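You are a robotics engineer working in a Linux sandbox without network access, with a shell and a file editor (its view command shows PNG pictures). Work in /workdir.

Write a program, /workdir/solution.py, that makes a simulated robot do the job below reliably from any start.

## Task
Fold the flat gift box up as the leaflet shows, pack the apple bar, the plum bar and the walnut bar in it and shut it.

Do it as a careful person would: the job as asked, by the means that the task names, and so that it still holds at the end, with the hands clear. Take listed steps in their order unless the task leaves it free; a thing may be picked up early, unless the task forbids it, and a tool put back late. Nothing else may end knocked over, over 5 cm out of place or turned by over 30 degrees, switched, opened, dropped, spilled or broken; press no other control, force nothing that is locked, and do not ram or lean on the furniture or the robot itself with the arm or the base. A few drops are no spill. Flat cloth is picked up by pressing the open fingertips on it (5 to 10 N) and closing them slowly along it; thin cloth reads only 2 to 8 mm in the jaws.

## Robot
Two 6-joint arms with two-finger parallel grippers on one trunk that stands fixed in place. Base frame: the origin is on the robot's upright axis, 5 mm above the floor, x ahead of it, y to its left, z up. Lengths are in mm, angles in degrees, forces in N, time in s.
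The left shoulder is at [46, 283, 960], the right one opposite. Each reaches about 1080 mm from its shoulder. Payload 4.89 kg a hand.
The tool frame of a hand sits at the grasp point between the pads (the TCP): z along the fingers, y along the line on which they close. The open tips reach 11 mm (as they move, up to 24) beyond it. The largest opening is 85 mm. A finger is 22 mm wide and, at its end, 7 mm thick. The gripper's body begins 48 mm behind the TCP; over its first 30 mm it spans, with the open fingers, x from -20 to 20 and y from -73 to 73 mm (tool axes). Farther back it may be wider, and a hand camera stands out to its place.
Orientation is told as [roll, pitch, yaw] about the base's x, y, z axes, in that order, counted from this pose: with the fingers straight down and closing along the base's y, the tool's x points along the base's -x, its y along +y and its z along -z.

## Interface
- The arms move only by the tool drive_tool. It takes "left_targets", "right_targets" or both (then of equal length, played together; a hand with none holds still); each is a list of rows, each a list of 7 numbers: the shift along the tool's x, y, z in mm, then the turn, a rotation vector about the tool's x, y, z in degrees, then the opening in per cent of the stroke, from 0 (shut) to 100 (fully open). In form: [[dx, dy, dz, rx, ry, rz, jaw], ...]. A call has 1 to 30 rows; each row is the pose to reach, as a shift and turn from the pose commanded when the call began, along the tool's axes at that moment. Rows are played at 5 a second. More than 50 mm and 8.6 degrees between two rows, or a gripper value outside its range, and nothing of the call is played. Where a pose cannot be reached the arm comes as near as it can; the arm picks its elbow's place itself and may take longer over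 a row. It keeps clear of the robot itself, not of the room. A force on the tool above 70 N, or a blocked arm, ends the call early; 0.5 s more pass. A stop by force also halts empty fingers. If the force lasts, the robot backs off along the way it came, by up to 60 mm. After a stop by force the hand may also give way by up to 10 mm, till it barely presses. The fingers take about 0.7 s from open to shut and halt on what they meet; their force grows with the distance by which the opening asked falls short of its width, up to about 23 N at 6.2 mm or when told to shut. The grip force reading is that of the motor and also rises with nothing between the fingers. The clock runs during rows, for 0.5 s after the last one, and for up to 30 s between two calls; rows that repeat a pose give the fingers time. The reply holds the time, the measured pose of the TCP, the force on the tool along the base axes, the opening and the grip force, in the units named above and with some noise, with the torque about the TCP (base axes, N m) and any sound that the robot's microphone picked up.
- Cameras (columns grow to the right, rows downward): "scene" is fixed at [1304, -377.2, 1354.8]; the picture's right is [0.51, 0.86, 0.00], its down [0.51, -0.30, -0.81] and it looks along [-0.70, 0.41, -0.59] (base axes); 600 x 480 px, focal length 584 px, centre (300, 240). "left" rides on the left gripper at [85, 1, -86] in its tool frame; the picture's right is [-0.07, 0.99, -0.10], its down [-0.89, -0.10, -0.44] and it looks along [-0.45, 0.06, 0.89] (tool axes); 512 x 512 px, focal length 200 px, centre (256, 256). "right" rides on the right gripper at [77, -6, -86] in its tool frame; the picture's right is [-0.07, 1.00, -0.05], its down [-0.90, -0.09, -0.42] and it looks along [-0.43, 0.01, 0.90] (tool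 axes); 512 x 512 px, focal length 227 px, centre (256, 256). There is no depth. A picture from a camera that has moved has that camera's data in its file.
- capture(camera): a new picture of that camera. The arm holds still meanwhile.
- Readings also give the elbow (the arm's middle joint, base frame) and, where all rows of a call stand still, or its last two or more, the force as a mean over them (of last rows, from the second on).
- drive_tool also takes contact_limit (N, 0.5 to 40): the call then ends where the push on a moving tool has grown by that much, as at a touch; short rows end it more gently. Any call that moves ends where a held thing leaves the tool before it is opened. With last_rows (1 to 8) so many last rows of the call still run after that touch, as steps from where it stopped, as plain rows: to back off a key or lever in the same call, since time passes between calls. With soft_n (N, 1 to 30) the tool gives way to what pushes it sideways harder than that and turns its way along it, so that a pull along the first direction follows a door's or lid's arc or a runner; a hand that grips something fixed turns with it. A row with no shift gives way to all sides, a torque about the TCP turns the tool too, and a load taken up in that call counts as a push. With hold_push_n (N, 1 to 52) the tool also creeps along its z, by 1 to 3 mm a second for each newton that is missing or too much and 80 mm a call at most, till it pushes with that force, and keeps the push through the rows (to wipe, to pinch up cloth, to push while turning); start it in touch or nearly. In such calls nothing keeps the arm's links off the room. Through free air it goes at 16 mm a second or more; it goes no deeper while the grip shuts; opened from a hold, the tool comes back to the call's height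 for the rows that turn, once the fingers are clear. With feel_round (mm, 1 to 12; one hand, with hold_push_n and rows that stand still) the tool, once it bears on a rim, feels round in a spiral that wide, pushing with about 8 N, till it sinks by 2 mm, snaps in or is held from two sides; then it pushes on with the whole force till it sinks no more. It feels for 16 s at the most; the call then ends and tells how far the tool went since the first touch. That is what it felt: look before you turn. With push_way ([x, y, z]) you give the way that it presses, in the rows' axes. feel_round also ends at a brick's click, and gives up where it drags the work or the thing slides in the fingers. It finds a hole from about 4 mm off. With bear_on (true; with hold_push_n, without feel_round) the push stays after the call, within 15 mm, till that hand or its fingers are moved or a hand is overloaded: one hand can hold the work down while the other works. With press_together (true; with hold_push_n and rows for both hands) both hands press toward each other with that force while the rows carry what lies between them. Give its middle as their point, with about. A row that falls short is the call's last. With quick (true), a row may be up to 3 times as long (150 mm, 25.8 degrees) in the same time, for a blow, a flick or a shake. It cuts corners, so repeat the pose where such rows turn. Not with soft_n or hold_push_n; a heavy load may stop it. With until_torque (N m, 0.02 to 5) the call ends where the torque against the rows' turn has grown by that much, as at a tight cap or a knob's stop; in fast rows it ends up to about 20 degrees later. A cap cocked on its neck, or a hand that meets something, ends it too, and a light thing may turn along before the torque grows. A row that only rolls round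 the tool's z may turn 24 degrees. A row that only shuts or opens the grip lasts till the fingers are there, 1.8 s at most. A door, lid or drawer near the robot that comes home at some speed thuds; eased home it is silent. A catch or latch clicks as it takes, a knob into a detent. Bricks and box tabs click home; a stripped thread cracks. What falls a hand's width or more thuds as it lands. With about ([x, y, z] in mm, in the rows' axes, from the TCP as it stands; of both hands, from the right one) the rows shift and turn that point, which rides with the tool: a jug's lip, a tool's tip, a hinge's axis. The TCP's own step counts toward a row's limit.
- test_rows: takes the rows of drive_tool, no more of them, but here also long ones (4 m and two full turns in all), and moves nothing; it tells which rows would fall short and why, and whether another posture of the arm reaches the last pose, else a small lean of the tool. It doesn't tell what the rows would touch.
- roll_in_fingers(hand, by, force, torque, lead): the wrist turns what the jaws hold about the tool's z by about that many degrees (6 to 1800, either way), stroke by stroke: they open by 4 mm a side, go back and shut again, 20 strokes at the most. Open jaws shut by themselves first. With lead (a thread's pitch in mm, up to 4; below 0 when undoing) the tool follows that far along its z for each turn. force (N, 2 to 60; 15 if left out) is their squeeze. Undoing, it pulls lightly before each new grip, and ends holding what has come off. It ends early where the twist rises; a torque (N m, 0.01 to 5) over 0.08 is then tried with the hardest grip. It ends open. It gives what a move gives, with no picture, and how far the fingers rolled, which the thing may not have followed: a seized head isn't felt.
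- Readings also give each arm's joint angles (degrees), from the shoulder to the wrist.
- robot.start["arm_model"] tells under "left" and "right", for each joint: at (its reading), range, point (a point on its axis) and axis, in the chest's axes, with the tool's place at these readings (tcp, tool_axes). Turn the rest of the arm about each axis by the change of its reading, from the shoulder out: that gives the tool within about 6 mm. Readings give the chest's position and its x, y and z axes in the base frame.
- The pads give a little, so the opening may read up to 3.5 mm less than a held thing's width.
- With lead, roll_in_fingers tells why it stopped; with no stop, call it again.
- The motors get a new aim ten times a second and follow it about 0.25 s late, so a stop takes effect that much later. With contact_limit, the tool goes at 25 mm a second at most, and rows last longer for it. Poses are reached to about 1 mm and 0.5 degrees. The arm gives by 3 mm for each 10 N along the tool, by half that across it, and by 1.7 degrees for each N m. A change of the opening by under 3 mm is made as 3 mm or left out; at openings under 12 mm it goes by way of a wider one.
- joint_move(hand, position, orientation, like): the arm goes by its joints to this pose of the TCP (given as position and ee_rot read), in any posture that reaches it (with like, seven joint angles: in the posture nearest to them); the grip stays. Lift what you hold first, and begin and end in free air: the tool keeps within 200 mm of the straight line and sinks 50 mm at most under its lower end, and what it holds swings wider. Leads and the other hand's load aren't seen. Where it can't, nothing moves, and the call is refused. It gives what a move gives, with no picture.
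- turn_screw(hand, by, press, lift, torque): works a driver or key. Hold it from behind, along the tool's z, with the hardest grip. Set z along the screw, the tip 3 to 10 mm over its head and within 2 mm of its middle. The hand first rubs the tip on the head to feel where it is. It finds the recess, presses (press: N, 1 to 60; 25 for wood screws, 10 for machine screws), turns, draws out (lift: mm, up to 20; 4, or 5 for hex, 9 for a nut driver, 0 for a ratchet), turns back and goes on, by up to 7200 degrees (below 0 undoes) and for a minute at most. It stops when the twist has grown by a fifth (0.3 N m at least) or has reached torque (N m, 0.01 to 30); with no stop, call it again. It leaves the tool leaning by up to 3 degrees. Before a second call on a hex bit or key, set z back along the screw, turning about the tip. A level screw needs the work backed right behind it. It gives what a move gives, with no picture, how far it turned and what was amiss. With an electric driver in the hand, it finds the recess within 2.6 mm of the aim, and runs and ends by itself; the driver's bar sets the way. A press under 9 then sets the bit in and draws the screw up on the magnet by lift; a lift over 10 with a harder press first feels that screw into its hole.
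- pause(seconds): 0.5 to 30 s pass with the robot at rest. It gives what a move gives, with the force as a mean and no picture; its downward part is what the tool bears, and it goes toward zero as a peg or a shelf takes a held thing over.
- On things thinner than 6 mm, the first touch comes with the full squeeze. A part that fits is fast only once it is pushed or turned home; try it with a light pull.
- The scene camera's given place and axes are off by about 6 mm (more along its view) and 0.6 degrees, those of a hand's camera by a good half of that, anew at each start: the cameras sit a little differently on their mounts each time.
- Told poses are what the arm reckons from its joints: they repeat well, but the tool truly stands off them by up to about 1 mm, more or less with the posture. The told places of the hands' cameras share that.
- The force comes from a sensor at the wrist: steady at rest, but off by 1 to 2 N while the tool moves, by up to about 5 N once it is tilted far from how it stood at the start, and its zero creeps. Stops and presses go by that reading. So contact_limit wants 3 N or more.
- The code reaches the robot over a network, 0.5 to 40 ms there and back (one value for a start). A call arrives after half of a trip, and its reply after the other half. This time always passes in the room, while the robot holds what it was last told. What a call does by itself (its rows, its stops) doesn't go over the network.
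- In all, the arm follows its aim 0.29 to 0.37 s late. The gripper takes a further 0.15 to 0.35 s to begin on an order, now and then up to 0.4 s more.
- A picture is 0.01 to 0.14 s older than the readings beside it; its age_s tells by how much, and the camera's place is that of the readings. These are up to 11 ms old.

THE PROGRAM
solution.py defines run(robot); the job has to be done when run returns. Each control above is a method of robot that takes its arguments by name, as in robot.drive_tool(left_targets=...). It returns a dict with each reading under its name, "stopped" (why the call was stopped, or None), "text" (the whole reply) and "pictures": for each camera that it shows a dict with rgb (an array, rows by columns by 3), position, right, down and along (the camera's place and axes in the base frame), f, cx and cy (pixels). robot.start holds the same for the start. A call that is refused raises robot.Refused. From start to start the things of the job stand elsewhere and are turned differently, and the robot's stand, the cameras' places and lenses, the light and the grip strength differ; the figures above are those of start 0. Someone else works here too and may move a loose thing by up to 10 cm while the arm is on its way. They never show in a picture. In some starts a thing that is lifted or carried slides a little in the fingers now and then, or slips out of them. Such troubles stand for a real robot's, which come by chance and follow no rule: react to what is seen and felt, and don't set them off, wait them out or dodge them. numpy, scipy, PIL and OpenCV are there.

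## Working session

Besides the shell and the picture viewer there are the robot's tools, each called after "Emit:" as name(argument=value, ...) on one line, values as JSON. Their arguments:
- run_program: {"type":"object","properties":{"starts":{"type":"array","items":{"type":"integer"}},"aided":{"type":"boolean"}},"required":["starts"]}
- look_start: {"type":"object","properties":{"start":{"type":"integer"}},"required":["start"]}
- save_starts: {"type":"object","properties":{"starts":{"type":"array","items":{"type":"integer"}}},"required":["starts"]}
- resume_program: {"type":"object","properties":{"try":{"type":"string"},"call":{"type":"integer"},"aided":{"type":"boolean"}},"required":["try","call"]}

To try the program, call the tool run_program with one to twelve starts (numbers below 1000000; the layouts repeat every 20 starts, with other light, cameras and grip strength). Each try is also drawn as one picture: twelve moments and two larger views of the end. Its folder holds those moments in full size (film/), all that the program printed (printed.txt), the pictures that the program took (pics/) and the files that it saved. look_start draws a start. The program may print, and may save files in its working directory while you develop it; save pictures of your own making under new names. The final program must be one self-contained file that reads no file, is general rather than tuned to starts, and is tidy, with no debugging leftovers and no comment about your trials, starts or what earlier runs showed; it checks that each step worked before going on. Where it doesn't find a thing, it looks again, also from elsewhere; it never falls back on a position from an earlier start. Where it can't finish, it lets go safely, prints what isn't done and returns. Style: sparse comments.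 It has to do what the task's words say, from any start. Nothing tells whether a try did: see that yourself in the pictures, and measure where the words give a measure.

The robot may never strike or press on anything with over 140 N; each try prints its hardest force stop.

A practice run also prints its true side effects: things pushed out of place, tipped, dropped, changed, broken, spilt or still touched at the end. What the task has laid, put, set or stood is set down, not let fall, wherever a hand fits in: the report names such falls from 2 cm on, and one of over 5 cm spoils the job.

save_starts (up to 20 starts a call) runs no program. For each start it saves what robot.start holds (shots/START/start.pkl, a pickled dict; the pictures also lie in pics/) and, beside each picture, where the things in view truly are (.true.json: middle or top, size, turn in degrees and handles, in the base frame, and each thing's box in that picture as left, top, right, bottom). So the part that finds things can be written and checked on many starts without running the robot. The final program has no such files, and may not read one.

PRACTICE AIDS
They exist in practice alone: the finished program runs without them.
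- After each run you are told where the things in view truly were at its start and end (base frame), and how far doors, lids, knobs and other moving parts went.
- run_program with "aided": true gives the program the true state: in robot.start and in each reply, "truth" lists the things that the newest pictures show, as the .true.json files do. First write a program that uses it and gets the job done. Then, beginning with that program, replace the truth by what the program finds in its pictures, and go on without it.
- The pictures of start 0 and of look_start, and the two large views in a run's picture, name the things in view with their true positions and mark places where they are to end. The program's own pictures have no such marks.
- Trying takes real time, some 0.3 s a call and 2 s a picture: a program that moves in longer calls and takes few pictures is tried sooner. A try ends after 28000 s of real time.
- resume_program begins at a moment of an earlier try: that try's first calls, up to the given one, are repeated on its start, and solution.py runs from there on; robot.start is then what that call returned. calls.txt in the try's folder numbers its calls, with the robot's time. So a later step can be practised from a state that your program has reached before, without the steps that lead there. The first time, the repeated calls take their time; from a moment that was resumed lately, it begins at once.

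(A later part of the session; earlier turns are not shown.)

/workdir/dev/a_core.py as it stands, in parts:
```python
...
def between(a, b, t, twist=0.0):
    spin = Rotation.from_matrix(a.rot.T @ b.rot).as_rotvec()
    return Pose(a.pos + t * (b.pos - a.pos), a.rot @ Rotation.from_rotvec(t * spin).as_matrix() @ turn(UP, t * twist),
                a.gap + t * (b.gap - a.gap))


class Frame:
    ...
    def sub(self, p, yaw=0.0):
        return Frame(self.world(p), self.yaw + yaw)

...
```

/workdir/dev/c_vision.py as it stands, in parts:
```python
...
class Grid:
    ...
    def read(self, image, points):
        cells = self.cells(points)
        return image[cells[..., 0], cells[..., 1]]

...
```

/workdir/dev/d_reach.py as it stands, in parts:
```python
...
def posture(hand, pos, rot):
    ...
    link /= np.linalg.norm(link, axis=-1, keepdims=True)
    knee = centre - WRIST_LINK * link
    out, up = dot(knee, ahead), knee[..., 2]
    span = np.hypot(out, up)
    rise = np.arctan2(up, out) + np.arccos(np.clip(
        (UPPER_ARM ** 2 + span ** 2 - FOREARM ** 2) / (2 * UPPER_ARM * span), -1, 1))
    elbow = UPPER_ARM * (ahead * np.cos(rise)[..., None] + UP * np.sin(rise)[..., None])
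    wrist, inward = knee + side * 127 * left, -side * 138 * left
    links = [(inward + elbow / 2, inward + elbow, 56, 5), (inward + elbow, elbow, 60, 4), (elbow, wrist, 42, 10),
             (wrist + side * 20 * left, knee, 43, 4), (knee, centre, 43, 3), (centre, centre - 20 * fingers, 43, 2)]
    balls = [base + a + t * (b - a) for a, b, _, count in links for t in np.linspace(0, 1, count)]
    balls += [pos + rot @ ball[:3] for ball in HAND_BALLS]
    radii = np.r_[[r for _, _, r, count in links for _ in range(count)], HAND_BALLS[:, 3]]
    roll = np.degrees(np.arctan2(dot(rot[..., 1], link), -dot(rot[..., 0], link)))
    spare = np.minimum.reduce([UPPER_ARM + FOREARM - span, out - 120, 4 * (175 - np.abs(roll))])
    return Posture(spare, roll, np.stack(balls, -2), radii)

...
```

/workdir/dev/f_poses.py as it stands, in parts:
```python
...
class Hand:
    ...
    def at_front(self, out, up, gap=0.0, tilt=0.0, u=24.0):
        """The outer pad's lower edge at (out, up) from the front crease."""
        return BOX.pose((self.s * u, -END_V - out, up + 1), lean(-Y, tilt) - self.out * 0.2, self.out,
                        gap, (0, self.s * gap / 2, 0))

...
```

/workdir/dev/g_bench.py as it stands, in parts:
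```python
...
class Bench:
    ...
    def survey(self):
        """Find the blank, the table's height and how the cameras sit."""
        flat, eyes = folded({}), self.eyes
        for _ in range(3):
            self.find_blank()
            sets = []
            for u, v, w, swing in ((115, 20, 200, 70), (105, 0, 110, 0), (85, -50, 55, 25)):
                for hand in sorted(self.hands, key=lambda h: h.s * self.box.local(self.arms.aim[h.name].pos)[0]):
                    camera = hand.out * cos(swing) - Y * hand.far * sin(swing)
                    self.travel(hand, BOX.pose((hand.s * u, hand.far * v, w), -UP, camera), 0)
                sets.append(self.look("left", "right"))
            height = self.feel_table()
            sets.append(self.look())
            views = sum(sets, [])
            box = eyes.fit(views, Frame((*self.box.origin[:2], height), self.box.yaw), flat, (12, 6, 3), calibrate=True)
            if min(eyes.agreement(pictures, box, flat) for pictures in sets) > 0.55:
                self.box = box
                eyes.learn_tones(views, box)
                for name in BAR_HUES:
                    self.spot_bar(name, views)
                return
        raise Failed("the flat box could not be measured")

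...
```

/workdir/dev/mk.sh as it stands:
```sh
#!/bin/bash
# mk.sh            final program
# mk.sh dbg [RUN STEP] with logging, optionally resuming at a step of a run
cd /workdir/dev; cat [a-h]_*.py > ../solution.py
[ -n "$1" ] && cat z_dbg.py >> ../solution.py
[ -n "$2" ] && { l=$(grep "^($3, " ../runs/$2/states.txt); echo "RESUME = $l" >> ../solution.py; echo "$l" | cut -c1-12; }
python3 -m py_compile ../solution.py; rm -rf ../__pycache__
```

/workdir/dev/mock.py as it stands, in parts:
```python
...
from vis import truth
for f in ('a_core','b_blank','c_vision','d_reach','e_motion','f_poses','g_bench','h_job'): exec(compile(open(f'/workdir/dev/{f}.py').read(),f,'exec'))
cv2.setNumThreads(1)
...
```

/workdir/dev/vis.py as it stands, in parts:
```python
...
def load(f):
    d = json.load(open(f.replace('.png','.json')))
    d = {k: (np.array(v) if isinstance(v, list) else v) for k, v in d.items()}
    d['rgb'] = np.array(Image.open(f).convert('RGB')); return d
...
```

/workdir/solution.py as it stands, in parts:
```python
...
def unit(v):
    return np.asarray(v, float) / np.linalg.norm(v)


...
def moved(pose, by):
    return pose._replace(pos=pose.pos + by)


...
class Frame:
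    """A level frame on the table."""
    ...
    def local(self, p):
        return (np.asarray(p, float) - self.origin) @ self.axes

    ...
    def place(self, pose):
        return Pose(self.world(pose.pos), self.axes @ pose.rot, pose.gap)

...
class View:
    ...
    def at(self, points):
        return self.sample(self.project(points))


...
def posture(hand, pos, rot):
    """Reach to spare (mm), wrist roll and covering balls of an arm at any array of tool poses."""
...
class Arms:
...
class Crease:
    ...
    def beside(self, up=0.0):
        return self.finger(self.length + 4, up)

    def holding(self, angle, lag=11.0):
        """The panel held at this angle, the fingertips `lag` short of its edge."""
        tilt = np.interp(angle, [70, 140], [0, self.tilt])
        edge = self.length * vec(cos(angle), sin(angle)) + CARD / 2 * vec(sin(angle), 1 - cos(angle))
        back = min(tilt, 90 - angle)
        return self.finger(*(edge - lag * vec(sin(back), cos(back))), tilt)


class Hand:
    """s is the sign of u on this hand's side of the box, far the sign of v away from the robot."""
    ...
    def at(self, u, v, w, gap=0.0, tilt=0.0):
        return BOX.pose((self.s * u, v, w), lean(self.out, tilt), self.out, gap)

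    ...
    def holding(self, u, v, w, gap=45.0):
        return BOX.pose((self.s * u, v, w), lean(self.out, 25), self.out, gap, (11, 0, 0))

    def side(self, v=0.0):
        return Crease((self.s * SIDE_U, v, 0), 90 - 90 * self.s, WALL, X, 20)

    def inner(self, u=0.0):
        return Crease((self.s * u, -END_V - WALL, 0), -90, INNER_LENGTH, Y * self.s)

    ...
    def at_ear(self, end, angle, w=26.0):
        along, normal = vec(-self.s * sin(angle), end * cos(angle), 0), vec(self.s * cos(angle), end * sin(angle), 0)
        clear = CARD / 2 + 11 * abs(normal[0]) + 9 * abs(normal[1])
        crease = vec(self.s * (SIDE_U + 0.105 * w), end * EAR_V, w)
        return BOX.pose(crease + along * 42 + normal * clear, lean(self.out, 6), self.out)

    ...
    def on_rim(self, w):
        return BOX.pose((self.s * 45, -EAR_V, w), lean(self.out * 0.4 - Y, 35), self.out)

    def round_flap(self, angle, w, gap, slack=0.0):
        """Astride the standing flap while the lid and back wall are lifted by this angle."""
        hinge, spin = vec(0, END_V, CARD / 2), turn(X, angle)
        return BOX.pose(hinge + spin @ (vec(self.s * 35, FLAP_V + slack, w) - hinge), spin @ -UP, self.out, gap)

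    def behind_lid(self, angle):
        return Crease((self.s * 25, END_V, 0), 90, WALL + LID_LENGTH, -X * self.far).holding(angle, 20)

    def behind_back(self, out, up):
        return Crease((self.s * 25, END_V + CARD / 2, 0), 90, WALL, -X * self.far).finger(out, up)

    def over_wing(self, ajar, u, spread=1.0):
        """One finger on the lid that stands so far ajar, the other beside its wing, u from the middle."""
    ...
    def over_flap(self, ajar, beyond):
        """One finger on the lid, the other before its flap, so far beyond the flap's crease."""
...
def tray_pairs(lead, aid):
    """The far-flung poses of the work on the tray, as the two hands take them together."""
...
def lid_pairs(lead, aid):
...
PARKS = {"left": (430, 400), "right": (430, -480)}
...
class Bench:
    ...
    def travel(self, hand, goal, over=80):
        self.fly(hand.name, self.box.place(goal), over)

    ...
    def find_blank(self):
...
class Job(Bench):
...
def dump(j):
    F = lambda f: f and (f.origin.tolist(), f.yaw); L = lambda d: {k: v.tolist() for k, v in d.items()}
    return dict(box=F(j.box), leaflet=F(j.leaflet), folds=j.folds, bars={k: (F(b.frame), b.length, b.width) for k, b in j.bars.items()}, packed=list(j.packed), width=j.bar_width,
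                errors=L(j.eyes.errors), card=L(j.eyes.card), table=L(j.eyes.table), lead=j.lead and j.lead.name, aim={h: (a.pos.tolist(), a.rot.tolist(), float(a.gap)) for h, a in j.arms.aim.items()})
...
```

Emit:
run_program(starts=[0,1,2,5], aided=true)

```text
start 0: the program ran to its end; ended at 511 s after 286 calls; force stops 0; side effects: none; picture: runs/028_start0/film.png
truly, at the start (base frame, mm): flat gift box middle [617.0, -68.0, 737.0], turned -83.0 degrees; apple bar middle [508.0, 120.0, 743.0], turned 124.0 degrees; flat gift box inside top [618.0, -68.0, 738.0], turned -83.0 degrees; plum bar middle [918.0, 180.0, 743.0], turned -153.0 degrees; walnut bar middle [662.0, 180.0, 743.0], turned -14.0 degrees; flat gift box right side middle [629.0, -173.0, 737.0], turned to 0.0 degrees (shut 90.0, open 0.0); flat gift box right front ear middle [517.0, -186.0, 737.0], turned to -0.0 degrees (shut 90.0, open 0.0); leaflet middle [653.0, 361.0, 868.0], turned 11.0 degrees; flat gift box right back ear middle [738.0, -160.0, 737.0], turned to 0.0 degrees (shut 90.0, open 0.0); flat gift box front wall middle [507.0, -81.0, 737.0], turned to -0.0 degrees (shut 90.0, open 0.0); flat gift box wall top middle [480.0, -84.0, 737.0], turned to -0.0 degrees (shut 90.0, open 0.0); flat gift box inner wall middle [453.0, -87.0, 737.0], turned to 0.0 degrees (shut 90.0, open 0.0); flat gift box back wall middle [727.0, -55.0, 737.0], turned to -0.0 degrees (shut 90.0, open 0.0); flat gift box right lid wing middle [846.0, -138.0, 737.0], turned to 0.0 degrees (shut 90.0, open 0.0); flat gift box left side middle [605.0, 37.0, 737.0], turned to 0.0 degrees (shut 90.0, open 0.0); flat gift box left front ear middle [493.0, 24.0, 737.0], turned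 to -0.0 degrees (shut 90.0, open 0.0)
truly, at the end (base frame, mm): leaflet middle [653.0, 361.0, 868.0], turned 11.0 degrees
truly, parts that move: flat gift box right side turns from 90 (shut) to 0 (open) degrees: 0 at the start, 0 to 150.7 on the way, 89.1 at the end; flat gift box right front ear turns from 90 (shut) to 0 (open) degrees: -0 at the start, -44.4 to 154.4 on the way, 89.6 at the end; flat gift box right back ear turns from 90 (shut) to 0 (open) degrees: 0 at the start, -44.4 to 163.5 on the way, 94.5 at the end; flat gift box front wall turns from 90 (shut) to 0 (open) degrees: -0 at the start, -0.1 to 90.6 on the way, 89.4 at the end; flat gift box wall top turns from 90 (shut) to 0 (open) degrees: -0 at the start, -0 to 87.2 on the way, 83.9 at the end; flat gift box inner wall turns from 90 (shut) to 0 (open) degrees: 0 at the start, 0 to 124.4 on the way, 95.2 at the end; flat gift box back wall turns from 90 (shut) to 0 (open) degrees: -0 at the start, -0.1 to 90.7 on the way, 90.6 at the end; flat gift box right lid wing turns from 90 (shut) to 0 (open) degrees: 0 at the start, 0 to 113.9 on the way, 87.6 at the end

start 1: the program ran to its end; ended at 523 s after 295 calls; force stops 0; side effects: none; picture: runs/028_start1/film.png
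truly, at the start (base frame, mm): flat gift box middle [708.0, -16.0, 749.0], turned -73.0 degrees; apple bar middle [531.0, 221.0, 757.0], turned 157.0 degrees; flat gift box inside top [710.0, -16.0, 751.0], turned -73.0 degrees; plum bar middle [721.0, 227.0, 757.0], turned -8.0 degrees; walnut bar middle [433.0, 154.0, 757.0], turned -158.0 degrees; leaflet middle [575.0, 405.0, 881.0], turned 8.0 degrees; flat gift box inner wall middle [550.0, -65.0, 749.0], turned to 0.0 degrees (shut 90.0, open 0.0); flat gift box wall top middle [576.0, -57.0, 749.0], turned to -0.0 degrees (shut 90.0, open 0.0); flat gift box front wall middle [602.0, -49.0, 749.0], turned to -0.0 degrees (shut 90.0, open 0.0); flat gift box right front ear middle [632.0, -150.0, 749.0], turned to -0.0 degrees (shut 90.0, open 0.0); flat gift box left front ear middle [570.0, 52.0, 749.0], turned to -0.0 degrees (shut 90.0, open 0.0); flat gift box right side middle [739.0, -117.0, 749.0], turned to 0.0 degrees (shut 90.0, open 0.0); flat gift box left side middle [677.0, 85.0, 749.0], turned to 0.0 degrees (shut 90.0, open 0.0); flat gift box back wall middle [814.0, 17.0, 749.0], turned to -0.0 degrees (shut 90.0, open 0.0); flat gift box right back ear middle [845.0, -84.0, 749.0], turned to 0.0 degrees (shut 90.0, open 0.0); flat gift box left back ear middle [782.0, 117.0, 749.0], turned to 0.0 degrees (shut 90.0, open 0.0)
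truly, at the end (base frame, mm): leaflet middle [575.0, 405.0, 881.0], turned 8.0 degrees
truly, parts that move: flat gift box inner wall turns from 90 (shut) to 0 (open) degrees: 0 at the start, 0 to 125 on the way, 96.3 at the end; flat gift box wall top turns from 90 (shut) to 0 (open) degrees: -0 at the start, -0 to 86.1 on the way, 82.8 at the end; flat gift box front wall turns from 90 (shut) to 0 (open) degrees: -0 at the start, -0.1 to 90.6 on the way, 89.4 at the end; flat gift box right front ear turns from 90 (shut) to 0 (open) degrees: -0 at the start, -44.8 to 153.6 on the way, 89.6 at the end; flat gift box left front ear turns from 90 (shut) to 0 (open) degrees: -0 at the start, -39.6 to 154 on the way, 89.6 at the end; flat gift box right side turns from 90 (shut) to 0 (open) degrees: 0 at the start, 0 to 150.8 on the way, 89.2 at the end; flat gift box left side turns from 90 (shut) to 0 (open) degrees: 0 at the start, 0 to 149.5 on the way, 89.2 at the end; flat gift box back wall turns from 90 (shut) to 0 (open) degrees: -0 at the start, -0.1 to 90.6 on the way, 90.6 at the end

start 2: the program ran to its end; ended at 250 s after 149 calls; force stops 0; side effects: none; picture: runs/028_start2/film.png
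truly, at the start (base frame, mm): flat gift box middle [625.0, -230.0, 751.0], turned 85.0 degrees; apple bar middle [457.0, -8.0, 759.0], turned 15.0 degrees; flat gift box inside top [623.0, -229.0, 753.0], turned 85.0 degrees; plum bar middle [604.0, -49.0, 759.0], turned -26.0 degrees; walnut bar middle [853.0, -88.0, 759.0], turned -36.0 degrees; leaflet middle [658.0, 130.0, 882.0], turned -14.0 degrees; flat gift box left side middle [616.0, -335.0, 751.0], turned to 0.0 degrees (shut 90.0, open 0.0); flat gift box left back ear middle [506.0, -325.0, 751.0], turned to 0.0 degrees (shut 90.0, open 0.0); flat gift box left front ear middle [728.0, -344.0, 751.0], turned to -0.0 degrees (shut 90.0, open 0.0); flat gift box left lid wing middle [398.0, -306.0, 751.0], turned to 0.0 degrees (shut 90.0, open 0.0); flat gift box back wall middle [514.0, -220.0, 751.0], turned to -0.0 degrees (shut 90.0, open 0.0); flat gift box front wall middle [735.0, -239.0, 751.0], turned to -0.0 degrees (shut 90.0, open 0.0); flat gift box right side middle [634.0, -124.0, 751.0], turned to 0.0 degrees (shut 90.0, open 0.0); flat gift box wall top middle [762.0, -241.0, 751.0], turned to -0.0 degrees (shut 90.0, open 0.0); flat gift box right back ear middle [524.0, -115.0, 751.0], turned to 0.0 degrees (shut 90.0, open 0.0); flat gift box inner wall middle [789.0, -243.0, 751.0], turned to 0.0 degrees (shut 90.0, open 0.0)
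truly, at the end (base frame, mm): flat gift box middle [614.0, -248.0, 751.0], turned 85.0 degrees; apple bar middle [457.0, -8.0, 759.0], turned 15.0 degrees; flat gift box inside top [612.0, -248.0, 753.0], turned 85.0 degrees; plum bar middle [604.0, -49.0, 759.0], turned -26.0 degrees; walnut bar middle [853.0, -88.0, 759.0], turned -36.0 degrees; flat gift box left lid wing middle [387.0, -323.0, 751.0], turned to 0.0 degrees (shut 90.0, open 0.0); flat gift box left back ear middle [527.0, -295.0, 776.0], turned to 92.2 degrees (shut 90.0, open 0.0); flat gift box left side middle [606.0, -330.0, 775.0], turned to 88.4 degrees (shut 90.0, open 0.0); flat gift box lid middle [398.0, -228.0, 751.0], turned to -0.0 degrees (shut 90.0, open 0.0); flat gift box back wall middle [503.0, -238.0, 751.0], turned to 0.0 degrees (shut 90.0, open 0.0); leaflet middle [658.0, 130.0, 882.0], turned -14.0 degrees; flat gift box right back ear middle [535.0, -186.0, 775.0], turned to 88.5 degrees (shut 90.0, open 0.0); flat gift box left front ear middle [692.0, -308.0, 776.0], turned to 88.6 degrees (shut 90.0, open 0.0); flat gift box lid flap middle [298.0, -219.0, 751.0], turned to -0.0 degrees (shut 90.0, open 0.0)
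truly, parts that move: flat gift box left side turns from 90 (shut) to 0 (open) degrees: 0 at the start, 0 to 150.7 on the way, 88.4 at the end; flat gift box left back ear turns from 90 (shut) to 0 (open) degrees: 0 at the start, -44.2 to 161.8 on the way, 92.2 at the end; flat gift box left front ear turns from 90 (shut) to 0 (open) degrees: -0 at the start, -44.2 to 155.4 on the way, 88.6 at the end; flat gift box left lid wing turns from 90 (shut) to 0 (open) degrees: 0 at the start, 0 to 0 on the way, 0 at the end; flat gift box back wall turns from 90 (shut) to 0 (open) degrees: -0 at the start, -0 to -0 on the way, 0 at the end; flat gift box front wall turns from 90 (shut) to 0 (open) degrees: -0 at the start, -0 to 90.5 on the way, 50.6 at the end; flat gift box right side turns from 90 (shut) to 0 (open) degrees: 0 at the start, 0 to 153.7 on the way, 90.2 at the end; flat gift box wall top turns from 90 (shut) to 0 (open) degrees: -0 at the start, -0 to 15.9 on the way, 4.7 at the end
FAILED the box is lost from sight

start 5: the program crashed; ended at 202 s after 112 calls; force stops 0; side effects: orchard box is still touched; picture: runs/028_start5/film.png
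truly, at the start (base frame, mm): flat gift box middle [480.0, -259.0, 747.0], turned -80.0 degrees; apple bar middle [624.0, -68.0, 754.0], turned -10.0 degrees; flat gift box inside top [482.0, -259.0, 749.0], turned -80.0 degrees; plum bar middle [366.0, 36.0, 754.0], turned -46.0 degrees; walnut bar middle [751.0, -66.0, 754.0], turned 123.0 degrees; leaflet middle [630.0, 150.0, 878.0], turned -8.0 degrees; flat gift box right side middle [498.0, -363.0, 747.0], turned to 0.0 degrees (shut 90.0, open 0.0); flat gift box right back ear middle [607.0, -344.0, 747.0], turned to 0.0 degrees (shut 90.0, open 0.0); flat gift box right front ear middle [387.0, -382.0, 747.0], turned to -0.0 degrees (shut 90.0, open 0.0); flat gift box right lid wing middle [713.0, -316.0, 747.0], turned to 0.0 degrees (shut 90.0, open 0.0); flat gift box left back ear middle [571.0, -136.0, 747.0], turned to 0.0 degrees (shut 90.0, open 0.0); flat gift box back wall middle [590.0, -240.0, 747.0], turned to -0.0 degrees (shut 90.0, open 0.0); flat gift box left lid wing middle [681.0, -128.0, 747.0], turned to 0.0 degrees (shut 90.0, open 0.0); flat gift box left side middle [463.0, -155.0, 747.0], turned to 0.0 degrees (shut 90.0, open 0.0); flat gift box front wall middle [371.0, -278.0, 747.0], turned to -0.0 degrees (shut 90.0, open 0.0); flat gift box wall top middle [344.0, -282.0, 747.0], turned to -0.0 degrees (shut 90.0, open 0.0)
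truly, at the end (base frame, mm): flat gift box middle [487.0, -261.0, 747.0], turned -81.0 degrees; apple bar middle [624.0, -68.0, 754.0], turned -10.0 degrees; flat gift box inside top [489.0, -260.0, 749.0], turned -81.0 degrees; plum bar middle [366.0, 36.0, 754.0], turned -46.0 degrees; walnut bar middle [751.0, -66.0, 754.0], turned 123.0 degrees; flat gift box right back ear middle [576.0, -302.0, 771.0], turned to 92.9 degrees (shut 90.0, open 0.0); flat gift box right side middle [499.0, -341.0, 771.0], turned to 90.1 degrees (shut 90.0, open 0.0); flat gift box inner wall middle [373.0, -278.0, 809.0], turned to 63.6 degrees (shut 90.0, open 0.0); flat gift box back wall middle [597.0, -244.0, 747.0], turned to 0.0 degrees (shut 90.0, open 0.0); flat gift box wall top middle [366.0, -279.0, 785.0], turned to 1.5 degrees (shut 90.0, open 0.0); flat gift box left back ear middle [560.0, -193.0, 773.0], turned to 92.6 degrees (shut 90.0, open 0.0); flat gift box right front ear middle [412.0, -325.0, 771.0], turned to 89.3 degrees (shut 90.0, open 0.0); flat gift box left side middle [475.0, -179.0, 771.0], turned to 86.8 degrees (shut 90.0, open 0.0); flat gift box front wall middle [385.0, -276.0, 765.0], turned to 46.5 degrees (shut 90.0, open 0.0); flat gift box left front ear middle [395.0, -220.0, 773.0], turned to 86.0 degrees (shut 90.0, open 0.0); flat gift box lid middle [701.0, -228.0, 747.0], turned to -0.0 degrees (shut 90.0, open 0.0)
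truly, parts that move: flat gift box right side turns from 90 (shut) to 0 (open) degrees: 0 at the start, 0 to 153.6 on the way, 90.1 at the end; flat gift box right back ear turns from 90 (shut) to 0 (open) degrees: 0 at the start, -55 to 163 on the way, 92.9 at the end; flat gift box right front ear turns from 90 (shut) to 0 (open) degrees: -0 at the start, -55 to 156.6 on the way, 89.3 at the end; flat gift box right lid wing turns from 90 (shut) to 0 (open) degrees: 0 at the start, 0 to 0 on the way, 0 at the end; flat gift box left back ear turns from 90 (shut) to 0 (open) degrees: 0 at the start, -31.8 to 162.1 on the way, 92.6 at the end; flat gift box back wall turns from 90 (shut) to 0 (open) degrees: -0 at the start, -0 to -0 on the way, 0 at the end; flat gift box left lid wing turns from 90 (shut) to 0 (open) degrees: 0 at the start, 0 to 0 on the way, 0 at the end; flat gift box left side turns from 90 (shut) to 0 (open) degrees: 0 at the start, 0 to 147.7 on the way, 86.8 at the end
FAILED the left hand was held up
Traceback (most recent call last):
  File "solution.py", line 1423, in run
    job.stand_clear(); job.look('scene', 'right')
    ~~~~~~~~~~~~~~~^^
  File "solution.py", line 1305, in stand_clear
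    arms.shift(name, UP * max(0, HIGH - 100 - arms.aim[name].pos[2]))
    ~~~~~~~~~~^^^^^^^^^^^^^^^^^^^^^^^^^^^^^^^^^^^^^^^^^^^^^^^^^^^^^^^
  File "solution.py", line 647, in shift
    self.go(hand, moved(self.aim[hand], by), step=step)
    ~~~~~~~^^^^^^^^^^^^^^^^^^^^^^^^^^^^^^^^^^^^^^^^^^^^
  File "solution.py", line 644, in go
    raise Failed(f"the {hand} hand was held up")
<run_path>.Failed: the left hand was held up
```

```bash
cd /workdir; for d in runs/028*; do echo $d; grep -h "STEP\|FAILED\|END\|DONE" $d/log.txt | tail -3; done
```

```text
runs/028_start0
STEP 8 247 shutting the lid
DONE
END LS=89 LFE=90 LBE=94 RS=88 RFE=90 RBE=95 IW=95 WT=84 FW=89 RW=87 LW=87 FLAP=91 LID=89 BW=91
runs/028_start1
STEP 8 257 shutting the lid
DONE
END LS=89 LFE=89 LBE=94 RS=88 RFE=89 RBE=93 IW=96 WT=83 FW=89 RW=87 LW=87 FLAP=91 LID=89 BW=91
runs/028_start2
STEP 2 123 locking the front wall
FAILED the box is lost from sight
END LS=88 LBE=92 LFE=89 RS=90 RBE=88 RFE=89 IW=58 WT=5 FW=51
runs/028_start5
STEP 1 25 folding the sides and ears
STEP 2 91 locking the front wall
FAILED the left hand was held up
```

```bash
cd /workdir; dev/lg 1 028_start0 | grep -v " cap [a-z]* |$" | awk '/STEP 7/{p=1} p' ; echo; for s in 0 1 2 5; do grep -h "^   " runs/028_start$s/log.txt | sed 's/   agreement/q/; s/   track/T/; s/   shows/S/; s/   spot_bar//; s/err//' | tr '\n' ' '; echo; echo; done
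```

```text
STEP 7 231 raising the back wall
232 raise_back 414s r(44,-83,80) F(-1,-0,-0) |
233 raise_back 418s l(-35,302,75) F(-0,0,-0) g50 |
   agreement 0.86
   track 3.1 err(0'2,-0'7,0'3,0'0)
236 raise_back 419s r(44,-83,57) F(-0,-1,-0) | B(0,-1,2,0d)
237 raise_back 421s r(44,-82,54) F(-1,-1,8) |
238 raise_back 422s r(44,-82,54) F(-2,-2,15) |
239 raise_back 424s l(-35,297,18) F(0,-1,0) g3 | FLAP=90
240 raise_back 427s l(-35,193,184) F(0,0,-1) g3 | FLAP=87 LID=14
241 raise_back 430s l(-35,193,184) F(0,-0,-1) g3 r(45,-82,53) F(-2,-1,15) |
242 raise_back 432s l(-35,272,102) F(1,-1,-0) g3 | FLAP=90 LID=2
243 raise_back 434s l(-35,271,103) F(0,-0,-0) g30 | FLAP=79 LID=-1
244 raise_back 435s l(-35,247,159) F(-0,-0,-0) g30 |
245 raise_back 439s l(-25,318,13) F(0,0,-0) |
246 raise_back 443s l(-25,99,193) F(-0,1,0) | LID=11
247 raise_back 445s l(-88,18,156) F(0,1,0) g51 | LID=30
STEP 8 247 shutting the lid
248 tuck_wings 446s r(44,-83,67) F(-1,-1,-0) | w(1,42,11,0d)
249 tuck_wings 447s r(144,-83,94) F(-0,-1,-0) |
250 tuck_wings 451s r(142,37,168) F(-0,-0,0) g50 | BW=91
   agreement 0.92
   track 2.9 err(-0'8,-0'8,0'3,0'0)
253 tuck_wings 453s r(86,18,156) F(-0,0,0) g50 | a(0,-45,11,178d) p(0,-10,11,178d)
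254 tuck_wings 456s l(-56,18,156) F(-5,1,-0) g50 r(55,18,157) F(5,-2,1) g51 | B(4,-3,2,-1d) a(4,-47,11,178d) p(4,-12,11,178d) w(5,41,11,-1d) LW=91 RW=110
255 tuck_wings 458s l(-54,-13,123) F(-3,0,1) g50 r(53,-13,123) F(4,-2,1) g51 | LID=50
256 tuck_wings 460s l(-52,-31,81) F(-3,0,1) g50 r(52,-30,81) F(4,-1,-0) g51 | B(3,-1,2,0d) LID=71
257 tuck_wings 462s l(-71,-30,80) F(0,0,-0) g48 r(70,-31,80) F(-0,-1,0) g50 | B(1,-2,2,0d) a(3,-46,11,179d) w(3,42,11,0d) RW=87 LW=87 stopped in row 2 (left hand): the held thing left the tool
258 tuck_wings 463s l(-71,-30,80) F(0,0,-0) g51 r(71,-31,80) F(-0,-0,-0) g50 |
259 tuck_flap 464s r(71,-31,125) F(-0,-0,0) g49 |
260 tuck_flap 468s r(19,-73,137) F(0,-0,0) g52 |
   agreement 0.90
   track 1.7 err(-0'3,-0'7,0'3,-0'1)
264 tuck_flap 470s r(19,-73,93) F(-0,-0,0) g52 |
265 tuck_flap 472s l(-24,124,30) F(0,0,-0) |
266 tuck_flap 474s l(-25,99,30) F(0,0,-0) |
267 tuck_flap 476s r(19,-43,83) F(-0,-2,1) g53 | B(-1,1,2,0d) p(1,-10,11,179d) FLAP=105
268 tuck_flap 478s r(19,-46,67) F(-1,-2,2) g52 | FLAP=107 LID=78
269 tuck_flap 480s r(19,-74,72) F(-0,0,-0) g51 | B(0,-3,2,-1d) a(1,-47,11,178d) p(2,-13,11,178d) FLAP=96
270 tuck_flap 482s r(19,-75,41) F(-0,-0,2) g52 | FLAP=91 LID=89
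271 tuck_flap 486s l(-25,99,30) F(0,0,-0) r(19,-75,40) F(-0,-0,1) g52 |
272 tuck_flap 488s l(-25,119,90) F(-0,0,-0) |
273 shut 490s r(134,-0,94) F(-0,-0,0) |
274 shut 493s l(-134,0,95) F(0,0,-0) |
275 shut 497s l(-134,0,95) F(-0,0,-0) r(134,-0,94) F(-0,-0,0) |
   agreement 0.75
   track 4.8 
   shows 0.20
DONE
279 stand_clear 499s l(-134,1,95) F(-0,0,0) g20 |
280 stand_clear 500s l(-134,1,231) F(-0,0,-0) g20 |
281 stand_clear 502s r(134,4,94) F(-0,-0,0) g20 |
282 stand_clear 504s r(134,4,230) F(0,-0,-0) g20 |
283 park 507s l(-500,161,331) F(0,0,-0) |
284 park 511s r(209,-356,331) F(-0,0,0) |
END LS=89 LFE=90 LBE=94 RS=88 RFE=90 RBE=95 IW=95 WT=84 FW=89 RW=87 LW=87 FLAP=91 LID=89 BW=91

q 0.73 q 0.60 q 0.73 q 0.62 q 0.82  apple 101x37 (1.4,2.1,0.1)  plum 102x48 (5.6,7.1,2.7)  walnut 102x43 (-1.1,-5.6,0.0)    survey (0'1,1'0,0'3,0'1){'scene': [-3.0, -0.4, 6.9, -0.1, -0.3, -0.1], 'left': [-1.9, 3.2, 0.1, -0.2, -0.2, 0.0], 'right': [-0.2, 2.0, 2.4, -0.0, 0.4, 0.0]}    best_place (0.0,0.0,0.0) 0 left q 0.69 T 0.2 (0'1,1'1,0'3,0'1) q 0.68 T 0.3 (0'3,1'1,0'3,0'0) S 0.00 q 0.70 T 2.6 (0'2,1'4,0'3,-0'4) q 0.76 T 0.3 (-0'1,1'3,0'3,-0'4) S 0.00 q 0.56 T 1.9 (0'3,1'3,0'3,0'1) q 0.62 T 0.4 (-0'1,1'2,0'3,0'1) q 0.31 q 0.55 q 0.55 q 0.55 T 5.7 (0'1,1'2,0'3,-0'2) q 0.95 T 0.6 (0'0,0'3,0'3,-0'2)  apple 99x34 (-1.2,0.8,-0.3)  apple 100x34 (-0.3,-0.5,-0.5) q 0.92 T 1.0 (0'4,-0'1,0'3,-0'1)  plum 100x32 (2.6,0.8,0.4)  plum 99x33 (-1.3,-0.1,-0.2) q 0.90 T 0.7 (0'7,0'6,0'3,-0'1)  walnut 102x35 (-1.7,-0.3,-0.6)  walnut 99x34 (-0.9,0.7,0.8)    best_place (-25.0,-25.0,0.0) 30 left q 0.96 T 0.9 (0'1,1'1,0'3,-0'2) q 0.89 T 2.0 (-0'6,0'8,0'3,-0'0) q 0.70 T 0.3 (-0'6,1'0,0'3,-0'0) S 0.00 q 0.95 T 1.6 (0'4,0'5,0'3,-0'3) q 0.90 T 0.7 (0'5,0'8,0'3,-0'1) S 0.00 S 0.00 q 0.86 T 3.1 (0'2,-0'7,0'3,0'0) q 0.92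 T 2.9 (-0'8,-0'8,0'3,0'0) q 0.90 T 1.7 (-0'3,-0'7,0'3,-0'1) q 0.75 T 4.8  S 0.20 

q 0.89 q 0.91 q 0.89 q 0.74 q 0.84  apple 110x38 (2.1,-1.6,0.1)  plum 106x40 (-1.3,-4.2,0.2)  walnut 116x48 (-6.0,4.9,2.2)    survey (-0'1,1'0,0'7,-0'1){'scene': [-2.9, 2.1, -1.7, -0.0, 0.0, -0.1], 'left': [0.2, -0.4, 1.6, -0.0, 0.1, 0.2], 'right': [-1.3, 3.0, 9.5, 0.1, 0.1, -0.0]}    best_place (0.0,0.0,0.0) 0 left q 0.96 T 0.3 (0'2,1'0,0'7,-0'0) q 0.96 T 0.6 (-0'2,1'5,0'4,-0'0) S 0.00 q 0.58 T 3.1 (0'2,1'4,0'7,0'1) q 0.72 T 0.7 (-0'1,1'8,0'4,-0'1) S 0.06 q 0.86 T 1.6 (0'1,2'1,0'7,0'1) q 0.80 T 0.9 (0'6,2'0,0'4,0'3) q 0.01 q 0.58 q 0.58 q 0.58 T 7.1 (0'2,1'3,0'4,0'1) q 0.80 T 0.9 (-0'2,1'0,0'7,-0'1)  apple 106x36 (2.2,-0.1,0.1)  apple 106x36 (0.5,-0.5,-0.2) q 0.96 T 2.2 (-0'7,0'9,0'4,-0'1)  plum 106x36 (-2.1,-1.0,-0.0)  plum 107x37 (-1.6,-1.3,-0.2) q 0.92 T 1.8 (0'4,1'2,0'4,0'2)  walnut 106x36 (-2.4,0.9,0.1)  walnut 106x36 (0.8,0.2,-1.4)    best_place (-150.0,25.0,0.0) 0 left q 0.94 T 1.2 (-0'4,1'3,0'4,-0'0) q 0.88 T 1.8 (-0'6,1'4,0'4,0'2) q 0.82 T 0.4 (-0'4,1'4,0'7,0'1) S 0.00 q 0.89 T 1.9 (-0'3,0'7,0'4,-0'1) q 0.89 T 0.9 (-0'8,0'9,0'7,-0'2) S 0.00 S 0.00 q 0.78 T 1.6 (0'1,-0'4,0'4,-0'1) q 0.92 T 1.9 (0'2,-0'3,0'4,0'1) q 0.53 T 2.0 (-0'2,-0'0,0'4,-0'1) q 0.70 T 8.7  S 0.00 

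q 0.96 q 0.91 q 0.94 q 0.95 q 0.98  apple 104x45 (-3.2,7.8,0.0)  plum 97x34 (1.1,-2.2,0.6)  walnut 106x43 (-2.4,-6.5,-0.4)    survey (0'7,0'6,0'5,-0'2){'scene': [-2.5, -1.2, 0.8, 0.4, -0.2, -0.7], 'left': [2.4, -0.6, 1.0, -0.5, 0.3, 0.3], 'right': [-2.6, 1.3, -3.7, -0.1, 0.2, -0.1]}    best_place (-20.0,-20.0,0.0) 0 right q 0.96 T 0.4 (0'7,0'2,0'5,-0'2) q 0.96 T 0.1 (0'7,0'2,0'5,-0'2) q 0.93 T 5.8 (1'0,0'2,0'5,0'2) q 0.91 T 0.3 (1'2,0'4,0'5,0'1) q 0.81 T 1.6 (0'8,0'3,0'5,-0'0) S 0.00 q 0.78 T 2.9 (0'8,0'4,0'5,0'1) q 0.94 T 0.1 (0'7,0'1,0'5,0'0) q 0.94 T 3.0 (0'9,0'7,0'5,-0'0) S 0.00 q 0.73 T 2.9 (1'1,0'4,0'5,0'2) q 0.64 T 0.2 (1'3,0'5,0'5,0'2) q 0.04 q 0.24 q 0.24 q 0.24 

q 0.93 q 0.95 q 0.94 q 0.73 q 0.92  apple 104x46 (-4.9,-7.2,-0.1)  plum 104x36 (3.6,-2.8,-1.0)  walnut 112x49 (6.1,-8.1,-0.7)    survey (0'5,0'2,1'0,-0'0){'scene': [-1.3, -1.9, -2.8, 0.8, 0.2, -0.0], 'left': [1.6, -2.4, 6.0, -0.6, 0.1, -0.3], 'right': [-3.7, -0.6, 0.9, -0.0, 0.2, -0.2]}    best_place (0.0,0.0,0.0) 0 left q 0.84 T 0.8 (1'2,-0'0,1'0,0'0) q 0.95 T 0.3 (1'0,0'1,1'0,0'0) S 0.00 q 0.71 T 4.2 (0'8,0'2,1'0,-0'3) q 0.86 T 0.4 (0'5,0'0,1'0,-0'3) S 0.03 q 0.88 T 2.8 (1'2,0'6,1'0,-0'2) q 0.88 T 1.8 (-0'2,1'3,1'0,-0'5) q 0.00 q 0.57 q 0.57 q 0.57 T 7.5 (0'4,0'4,1'0,-0'2) 
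```

```bash
cd /workdir; tail -n 14 runs/028_start5/log.txt | cut -c1-330
```

```text
105 track cap left |
106 track cap right |
   agreement 0.00
107 track cap left |
108 track cap right |
109 track cap scene |
   agreement 0.57
   agreement 0.57
   agreement 0.57
   track 7.5 err(0'4,0'4,1'0,-0'2)
110 fold_front 199s l(-23.9,-147.6,102.6) F(0.5,1.0,-0.4) g59 | B(1,0,2,0d) left hand out of reach, approached as far as the arm can: row 5 (row 5: the arm would meet the other arm; short by 2.0 mm and 8.0 degrees)
FAILED the left hand was held up
111 stand_clear 201s l(-24.8,-149.2,105.3) F(0.6,1.1,-0.3) g70 |
112 stand_clear 202s l(-24.6,-149.2,116.7) F(0.3,0.5,0.1) g70 | left hand out of reach, approached as far as the arm can: row 1 (row 1: the arm would meet the other arm; short by 20.0 mm and 0.0 degrees)
```

```bash
cd /workdir/dev; cat > old/cal.py <<'E'
import pickle
def run(robot):
    rng = np.random.default_rng(1); A = Arms(robot); out = []
    while len(out) < 150:
        rev = rng.random() < .15
        box = Frame((rng.uniform(380, 680), rng.uniform(-330, 40), 742), rng.uniform(-135, -50) + 180*rev)
        H = [Hand(n, box) for n in PARKS]
        if rng.random() < .5: H = H[::-1]
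        pairs = tray_pairs(*H) + lid_pairs(*H) + [(H[0].side().holding(160), H[1].holding(25,0,0)), (H[0].at_ear(-1,150), H[1].holding(35,36,0))]
        k = rng.integers(len(pairs)); P = [box.place(p) for p in pairs[k]]
        Q = [posture(h.name, *p[:2]) for h, p in zip(H, P)]
        if min(q.spare for q in Q) < 30: continue
        D = np.linalg.norm(Q[0].balls[:, None]-Q[1].balls, axis=2)-Q[0].radii[:, None]-Q[1].radii
        i, j = np.unravel_index(D.argmin(), D.shape)
        if D.min() > 70 or D.min() < -30 or (i >= 28 and j >= 28 and rng.random() < .8): continue
        way = unit(Q[0].balls[i]-Q[1].balls[j])
        paths = {h.name: [moved(p, sg*way*(g-D.min())/2) for g in np.r_[260, 160, np.linspace(90, -45, 28)]] for h, p, sg in zip(H, P, (1, -1))}
        T = {}
        for h, poses in paths.items():
            s = A.aim[h]
            T[h+'_targets'] = [[*map(float, (p.pos-s.pos)@s.rot), *map(float, Rotation.from_matrix(s.rot.T@p.rot).as_rotvec(degrees=True)), float(100*p.gap/85)] for p in poses]
        try: text = robot.test_rows(**T)['text']
        except robot.Refused as e: text = 'REF '+str(e)
        out.append(({h: [tuple(p) for p in v] for h, v in paths.items()}, text))
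    pickle.dump(out, open('cal.pkl', 'wb'))
E
./mk.sh; cat old/cal.py >> ../solution.py
```

```text
(no output)
```

Emit:
run_program(starts=[0], aided=true)

```text
start 0: the program ran to its end; ended at 11 s after 150 calls; force stops 0; side effects: none; picture: runs/029_start0/film.png
truly, at the start (base frame, mm): flat gift box middle [617.0, -68.0, 737.0], turned -83.0 degrees; apple bar middle [508.0, 120.0, 743.0], turned 124.0 degrees; flat gift box inside top [618.0, -68.0, 738.0], turned -83.0 degrees; plum bar middle [918.0, 180.0, 743.0], turned -153.0 degrees; walnut bar middle [662.0, 180.0, 743.0], turned -14.0 degrees; flat gift box right side middle [629.0, -173.0, 737.0], turned to 0.0 degrees (shut 90.0, open 0.0); flat gift box right front ear middle [517.0, -186.0, 737.0], turned to -0.0 degrees (shut 90.0, open 0.0); leaflet middle [653.0, 361.0, 868.0], turned 11.0 degrees; flat gift box right back ear middle [738.0, -160.0, 737.0], turned to 0.0 degrees (shut 90.0, open 0.0); flat gift box front wall middle [507.0, -81.0, 737.0], turned to -0.0 degrees (shut 90.0, open 0.0); flat gift box wall top middle [480.0, -84.0, 737.0], turned to -0.0 degrees (shut 90.0, open 0.0); flat gift box inner wall middle [453.0, -87.0, 737.0], turned to 0.0 degrees (shut 90.0, open 0.0); flat gift box back wall middle [727.0, -55.0, 737.0], turned to -0.0 degrees (shut 90.0, open 0.0); flat gift box right lid wing middle [846.0, -138.0, 737.0], turned to 0.0 degrees (shut 90.0, open 0.0); flat gift box left side middle [605.0, 37.0, 737.0], turned to 0.0 degrees (shut 90.0, open 0.0); flat gift box left front ear middle [493.0, 24.0, 737.0], turned to -0.0 degrees (shut 90.0, open 0.0)
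truly, at the end (base frame, mm): flat gift box middle [617.0, -68.0, 737.0], turned -83.0 degrees; apple bar middle [508.0, 120.0, 743.0], turned 124.0 degrees; flat gift box inside top [618.0, -68.0, 738.0], turned -83.0 degrees; plum bar middle [918.0, 180.0, 743.0], turned -153.0 degrees; walnut bar middle [662.0, 180.0, 743.0], turned -14.0 degrees; flat gift box right side middle [629.0, -173.0, 737.0], turned to 0.0 degrees (shut 90.0, open 0.0); flat gift box right front ear middle [517.0, -186.0, 737.0], turned to -0.0 degrees (shut 90.0, open 0.0); leaflet middle [653.0, 361.0, 868.0], turned 11.0 degrees; flat gift box right back ear middle [738.0, -160.0, 737.0], turned to 0.0 degrees (shut 90.0, open 0.0); flat gift box front wall middle [507.0, -81.0, 737.0], turned to -0.0 degrees (shut 90.0, open 0.0); flat gift box wall top middle [480.0, -84.0, 737.0], turned to -0.0 degrees (shut 90.0, open 0.0); flat gift box inner wall middle [453.0, -87.0, 737.0], turned to 0.0 degrees (shut 90.0, open 0.0); flat gift box back wall middle [727.0, -55.0, 737.0], turned to -0.0 degrees (shut 90.0, open 0.0); flat gift box right lid wing middle [846.0, -138.0, 737.0], turned to 0.0 degrees (shut 90.0, open 0.0); flat gift box left side middle [605.0, 37.0, 737.0], turned to 0.0 degrees (shut 90.0, open 0.0); flat gift box left front ear middle [493.0, 24.0, 737.0], turned to -0.0 degrees (shut 90.0, open 0.0)
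truly, parts that move: flat gift box right side turns from 90 (shut) to 0 (open) degrees: 0 at the start, 0 to 0 on the way, 0 at the end; flat gift box right front ear turns from 90 (shut) to 0 (open) degrees: -0 at the start, -0 to -0 on the way, -0 at the end; flat gift box right back ear turns from 90 (shut) to 0 (open) degrees: 0 at the start, 0 to 0 on the way, 0 at the end; flat gift box front wall turns from 90 (shut) to 0 (open) degrees: -0 at the start, -0 to -0 on the way, -0 at the end; flat gift box wall top turns from 90 (shut) to 0 (open) degrees: -0 at the start, -0 to -0 on the way, -0 at the end; flat gift box inner wall turns from 90 (shut) to 0 (open) degrees: 0 at the start, 0 to 0 on the way, 0 at the end; flat gift box back wall turns from 90 (shut) to 0 (open) degrees: -0 at the start, -0 to -0 on the way, -0 at the end; flat gift box right lid wing turns from 90 (shut) to 0 (open) degrees: 0 at the start, 0 to 0 on the way, 0 at the end
```

```bash
cd /workdir; python3 -c "
import pickle,glob
o=pickle.load(open(sorted(glob.glob('runs/*/cal.pkl'))[-1],'rb'))
for p,t in o[:3]: print(t[:700],'\n')"
```

```text
every row is in reach 

every row is in reach 

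left hand would fall short: row 1 (row 1: the arm would meet the robot's body; short by 31.0 mm and 1.0 degrees; another posture of the arm reaches the last pose) 
```

```bash
cd /workdir; cat > /tmp/s.py <<'E'
import pickle,glob,collections
for f in ('a_core','b_blank','c_vision','d_reach','f_poses'): exec(open(f'/workdir/dev/{f}.py').read())
o=pickle.load(open(sorted(glob.glob('runs/*/cal.pkl'))[-1],'rb'))
C=collections.Counter(re.sub(r'[\d.]+','',re.sub(r'rows? [\d, to-]+','',t))[:150] for p,t in o)
for k,v in C.most_common(12): print(v,k)
print([t for p,t in o if 'other arm' in t][:3])
B=Frame((486,-261,745.5),-81); L,R=Hand('left',B),Hand('right',B)
a,b=L.at_front(60,100),L.at_front(85,80,70,42)
for t in (0,.5,.65,.83,1):
    Q=[posture('left',*B.place(between(a,b,t))[:2]),posture('right',*B.place(R.holding(35,36,2))[:2])]
    D = np.linalg.norm(Q[0].balls[:, None]-Q[1].balls, axis=2)-Q[0].radii[:, None]-Q[1].radii
    print(t,D.min(),np.unravel_index(D.argmin(), D.shape))
E
python3 /tmp/s.py
```

```text
123 every row is in reach
9 left hand would fall short: (: the arm would meet the robot's body; short by  mm and  degrees; another posture of the arm reaches the last pose)
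5 left hand would fall short: (: the arm would meet the other arm; short by  mm and  degrees; another posture of the arm reaches the last pose)
4 left hand would fall short: (: the arm would meet the other arm; short by  mm and  degrees; no clear posture reaches the last pose from here; it does 
4 right hand would fall short: (: the arm would meet the robot's body; short by  mm and  degrees; another posture of the arm reaches the last pose)
2 left hand would fall short: (: the arm would meet the other arm; short by  mm and  degrees; another posture of the arm reaches the last pose)
right ha
1 left hand would fall short: (: the arm would meet the robot's body; short by  mm and  degrees; no clear posture reaches the last pose from here; it do
1 left hand would fall short: (: the arm would meet the robot's body; short by  mm and  degrees; no clear posture reaches the last pose from here)
1 left hand would fall short: (: joint  at its end ( is at the shoulder); short by  mm and  degrees; another posture of the arm reaches the last pose)
['left hand would fall short: row 2 (row 2: the arm would meet the other arm; short by 41.0 mm and 0.0 degrees; no clear posture reaches the last pose from here; it does with the tool turned by [-7.0, 13.0, -2.0] degrees about the base axes)\nright hand would fall short: row 2 (row 2: the arm would meet the other arm; short by 39.0 mm and 0.0 degrees; another posture of the arm reaches the last pose)', 'left hand would fall short: row 2, 3, 4, 5, 6, 7, 8, 9, 10, 11, 12, 13, 14, 15, 16, 17, 18, 19, 20, 21, 22, 23, 24, 25, 26, 27, 28, 29, 30 (row 2: the arm would meet the other arm; short by 42.0 mm and 0.0 degrees; another posture of the arm reaches the last pose)', 'left hand would fall short: row 1, 2, 3, 4, 5, 6, 7, 8, 9, 10, 11, 12, 13, 14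, 15, 16, 17, 18, 19, 20, 21, 22, 23, 24, 25, 26, 27, 28, 29, 30 (row 1: the arm would meet the other arm; short by 30.0 mm and 4.0 degrees; no clear posture reaches the last pose from here; it does with the tool turned by [-3.0, 14.0, -3.0] degrees about the base axes)']
0 77.90704972673154 (np.int64(34), np.int64(22))
0.5 14.024353735990914 (np.int64(27), np.int64(0))
0.65 5.869123649911913 (np.int64(27), np.int64(0))
0.83 9.956284089120473 (np.int64(27), np.int64(0))
1 26.31412506561594 (np.int64(27), np.int64(0))
```

```bash
cd /workdir/dev; python3 - <<'E'
s=open('d_reach.py').read()
s=s.replace("(inward + elbow / 2, inward + elbow, 56, 5)","(inward, inward + elbow, 56, 9)")
open('d_reach.py','w').write(s)
E
cat > old/cal.py <<'E'
import pickle
def run(robot):
    rng = np.random.default_rng(1); J = Job(robot); J.find_blank(); A = J.arms; out = []
    def test(h, poses):
        s = A.aim[h]
        T = [[*map(float, (p.pos-s.pos)@s.rot), *map(float, Rotation.from_matrix(s.rot.T@p.rot).as_rotvec(degrees=True)), float(100*p.gap/85)] for p in poses]
        try: text = robot.test_rows(**{h+'_targets': T})['text']
        except robot.Refused as e: text = 'REF '+str(e)
        out.append((h, [tuple(p) for p in poses], {k: tuple(v) for k, v in A.aim.items()}, text))
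    for n in range(16):
        J.box = box = Frame((rng.uniform(400, 580), rng.uniform(-330, 0), 762), rng.uniform(-135, -55))
        H = J.hands = [Hand(n, box) for n in PARKS]
        if n % 2: H = H[::-1]
        a, b = H
        try:
            for h in sorted(H, key=lambda h: h.s*box.local(A.aim[h.name].pos)[0]): J.travel(h, h.at(160, 0, 120))
            J.travel(b, [b.holding(35, 36, 0), b.on_rim(50), b.holding(25, 0, 0), b.over_flap(10, 20)][n//2 % 4])
        except Failed as e: print(n, e, A.reply['text'][-200:]); continue
        for p in (a.at_front(85,80,70,42), a.at_front(45,32,70,42), a.at_front(124,4), a.inner().beside(), a.round_flap(55,18,0), a.behind_lid(90), a.at_ear(-1,-42), a.over_wing(18,92), a.behind_back(0,30), a.on_rim(50)):
            for way in (-X, -box.axes[:,0]*a.s):
                test(a.name, [moved(box.place(p), way*d) for d in np.linspace(-120, 170, 30)])
        J.travel(b, b.at(160, 0, 120))
    pickle.dump(out, open('cal.pkl', 'wb'))
E
./mk.sh; cat old/cal.py >> ../solution.py
```

```text
(no output)
```

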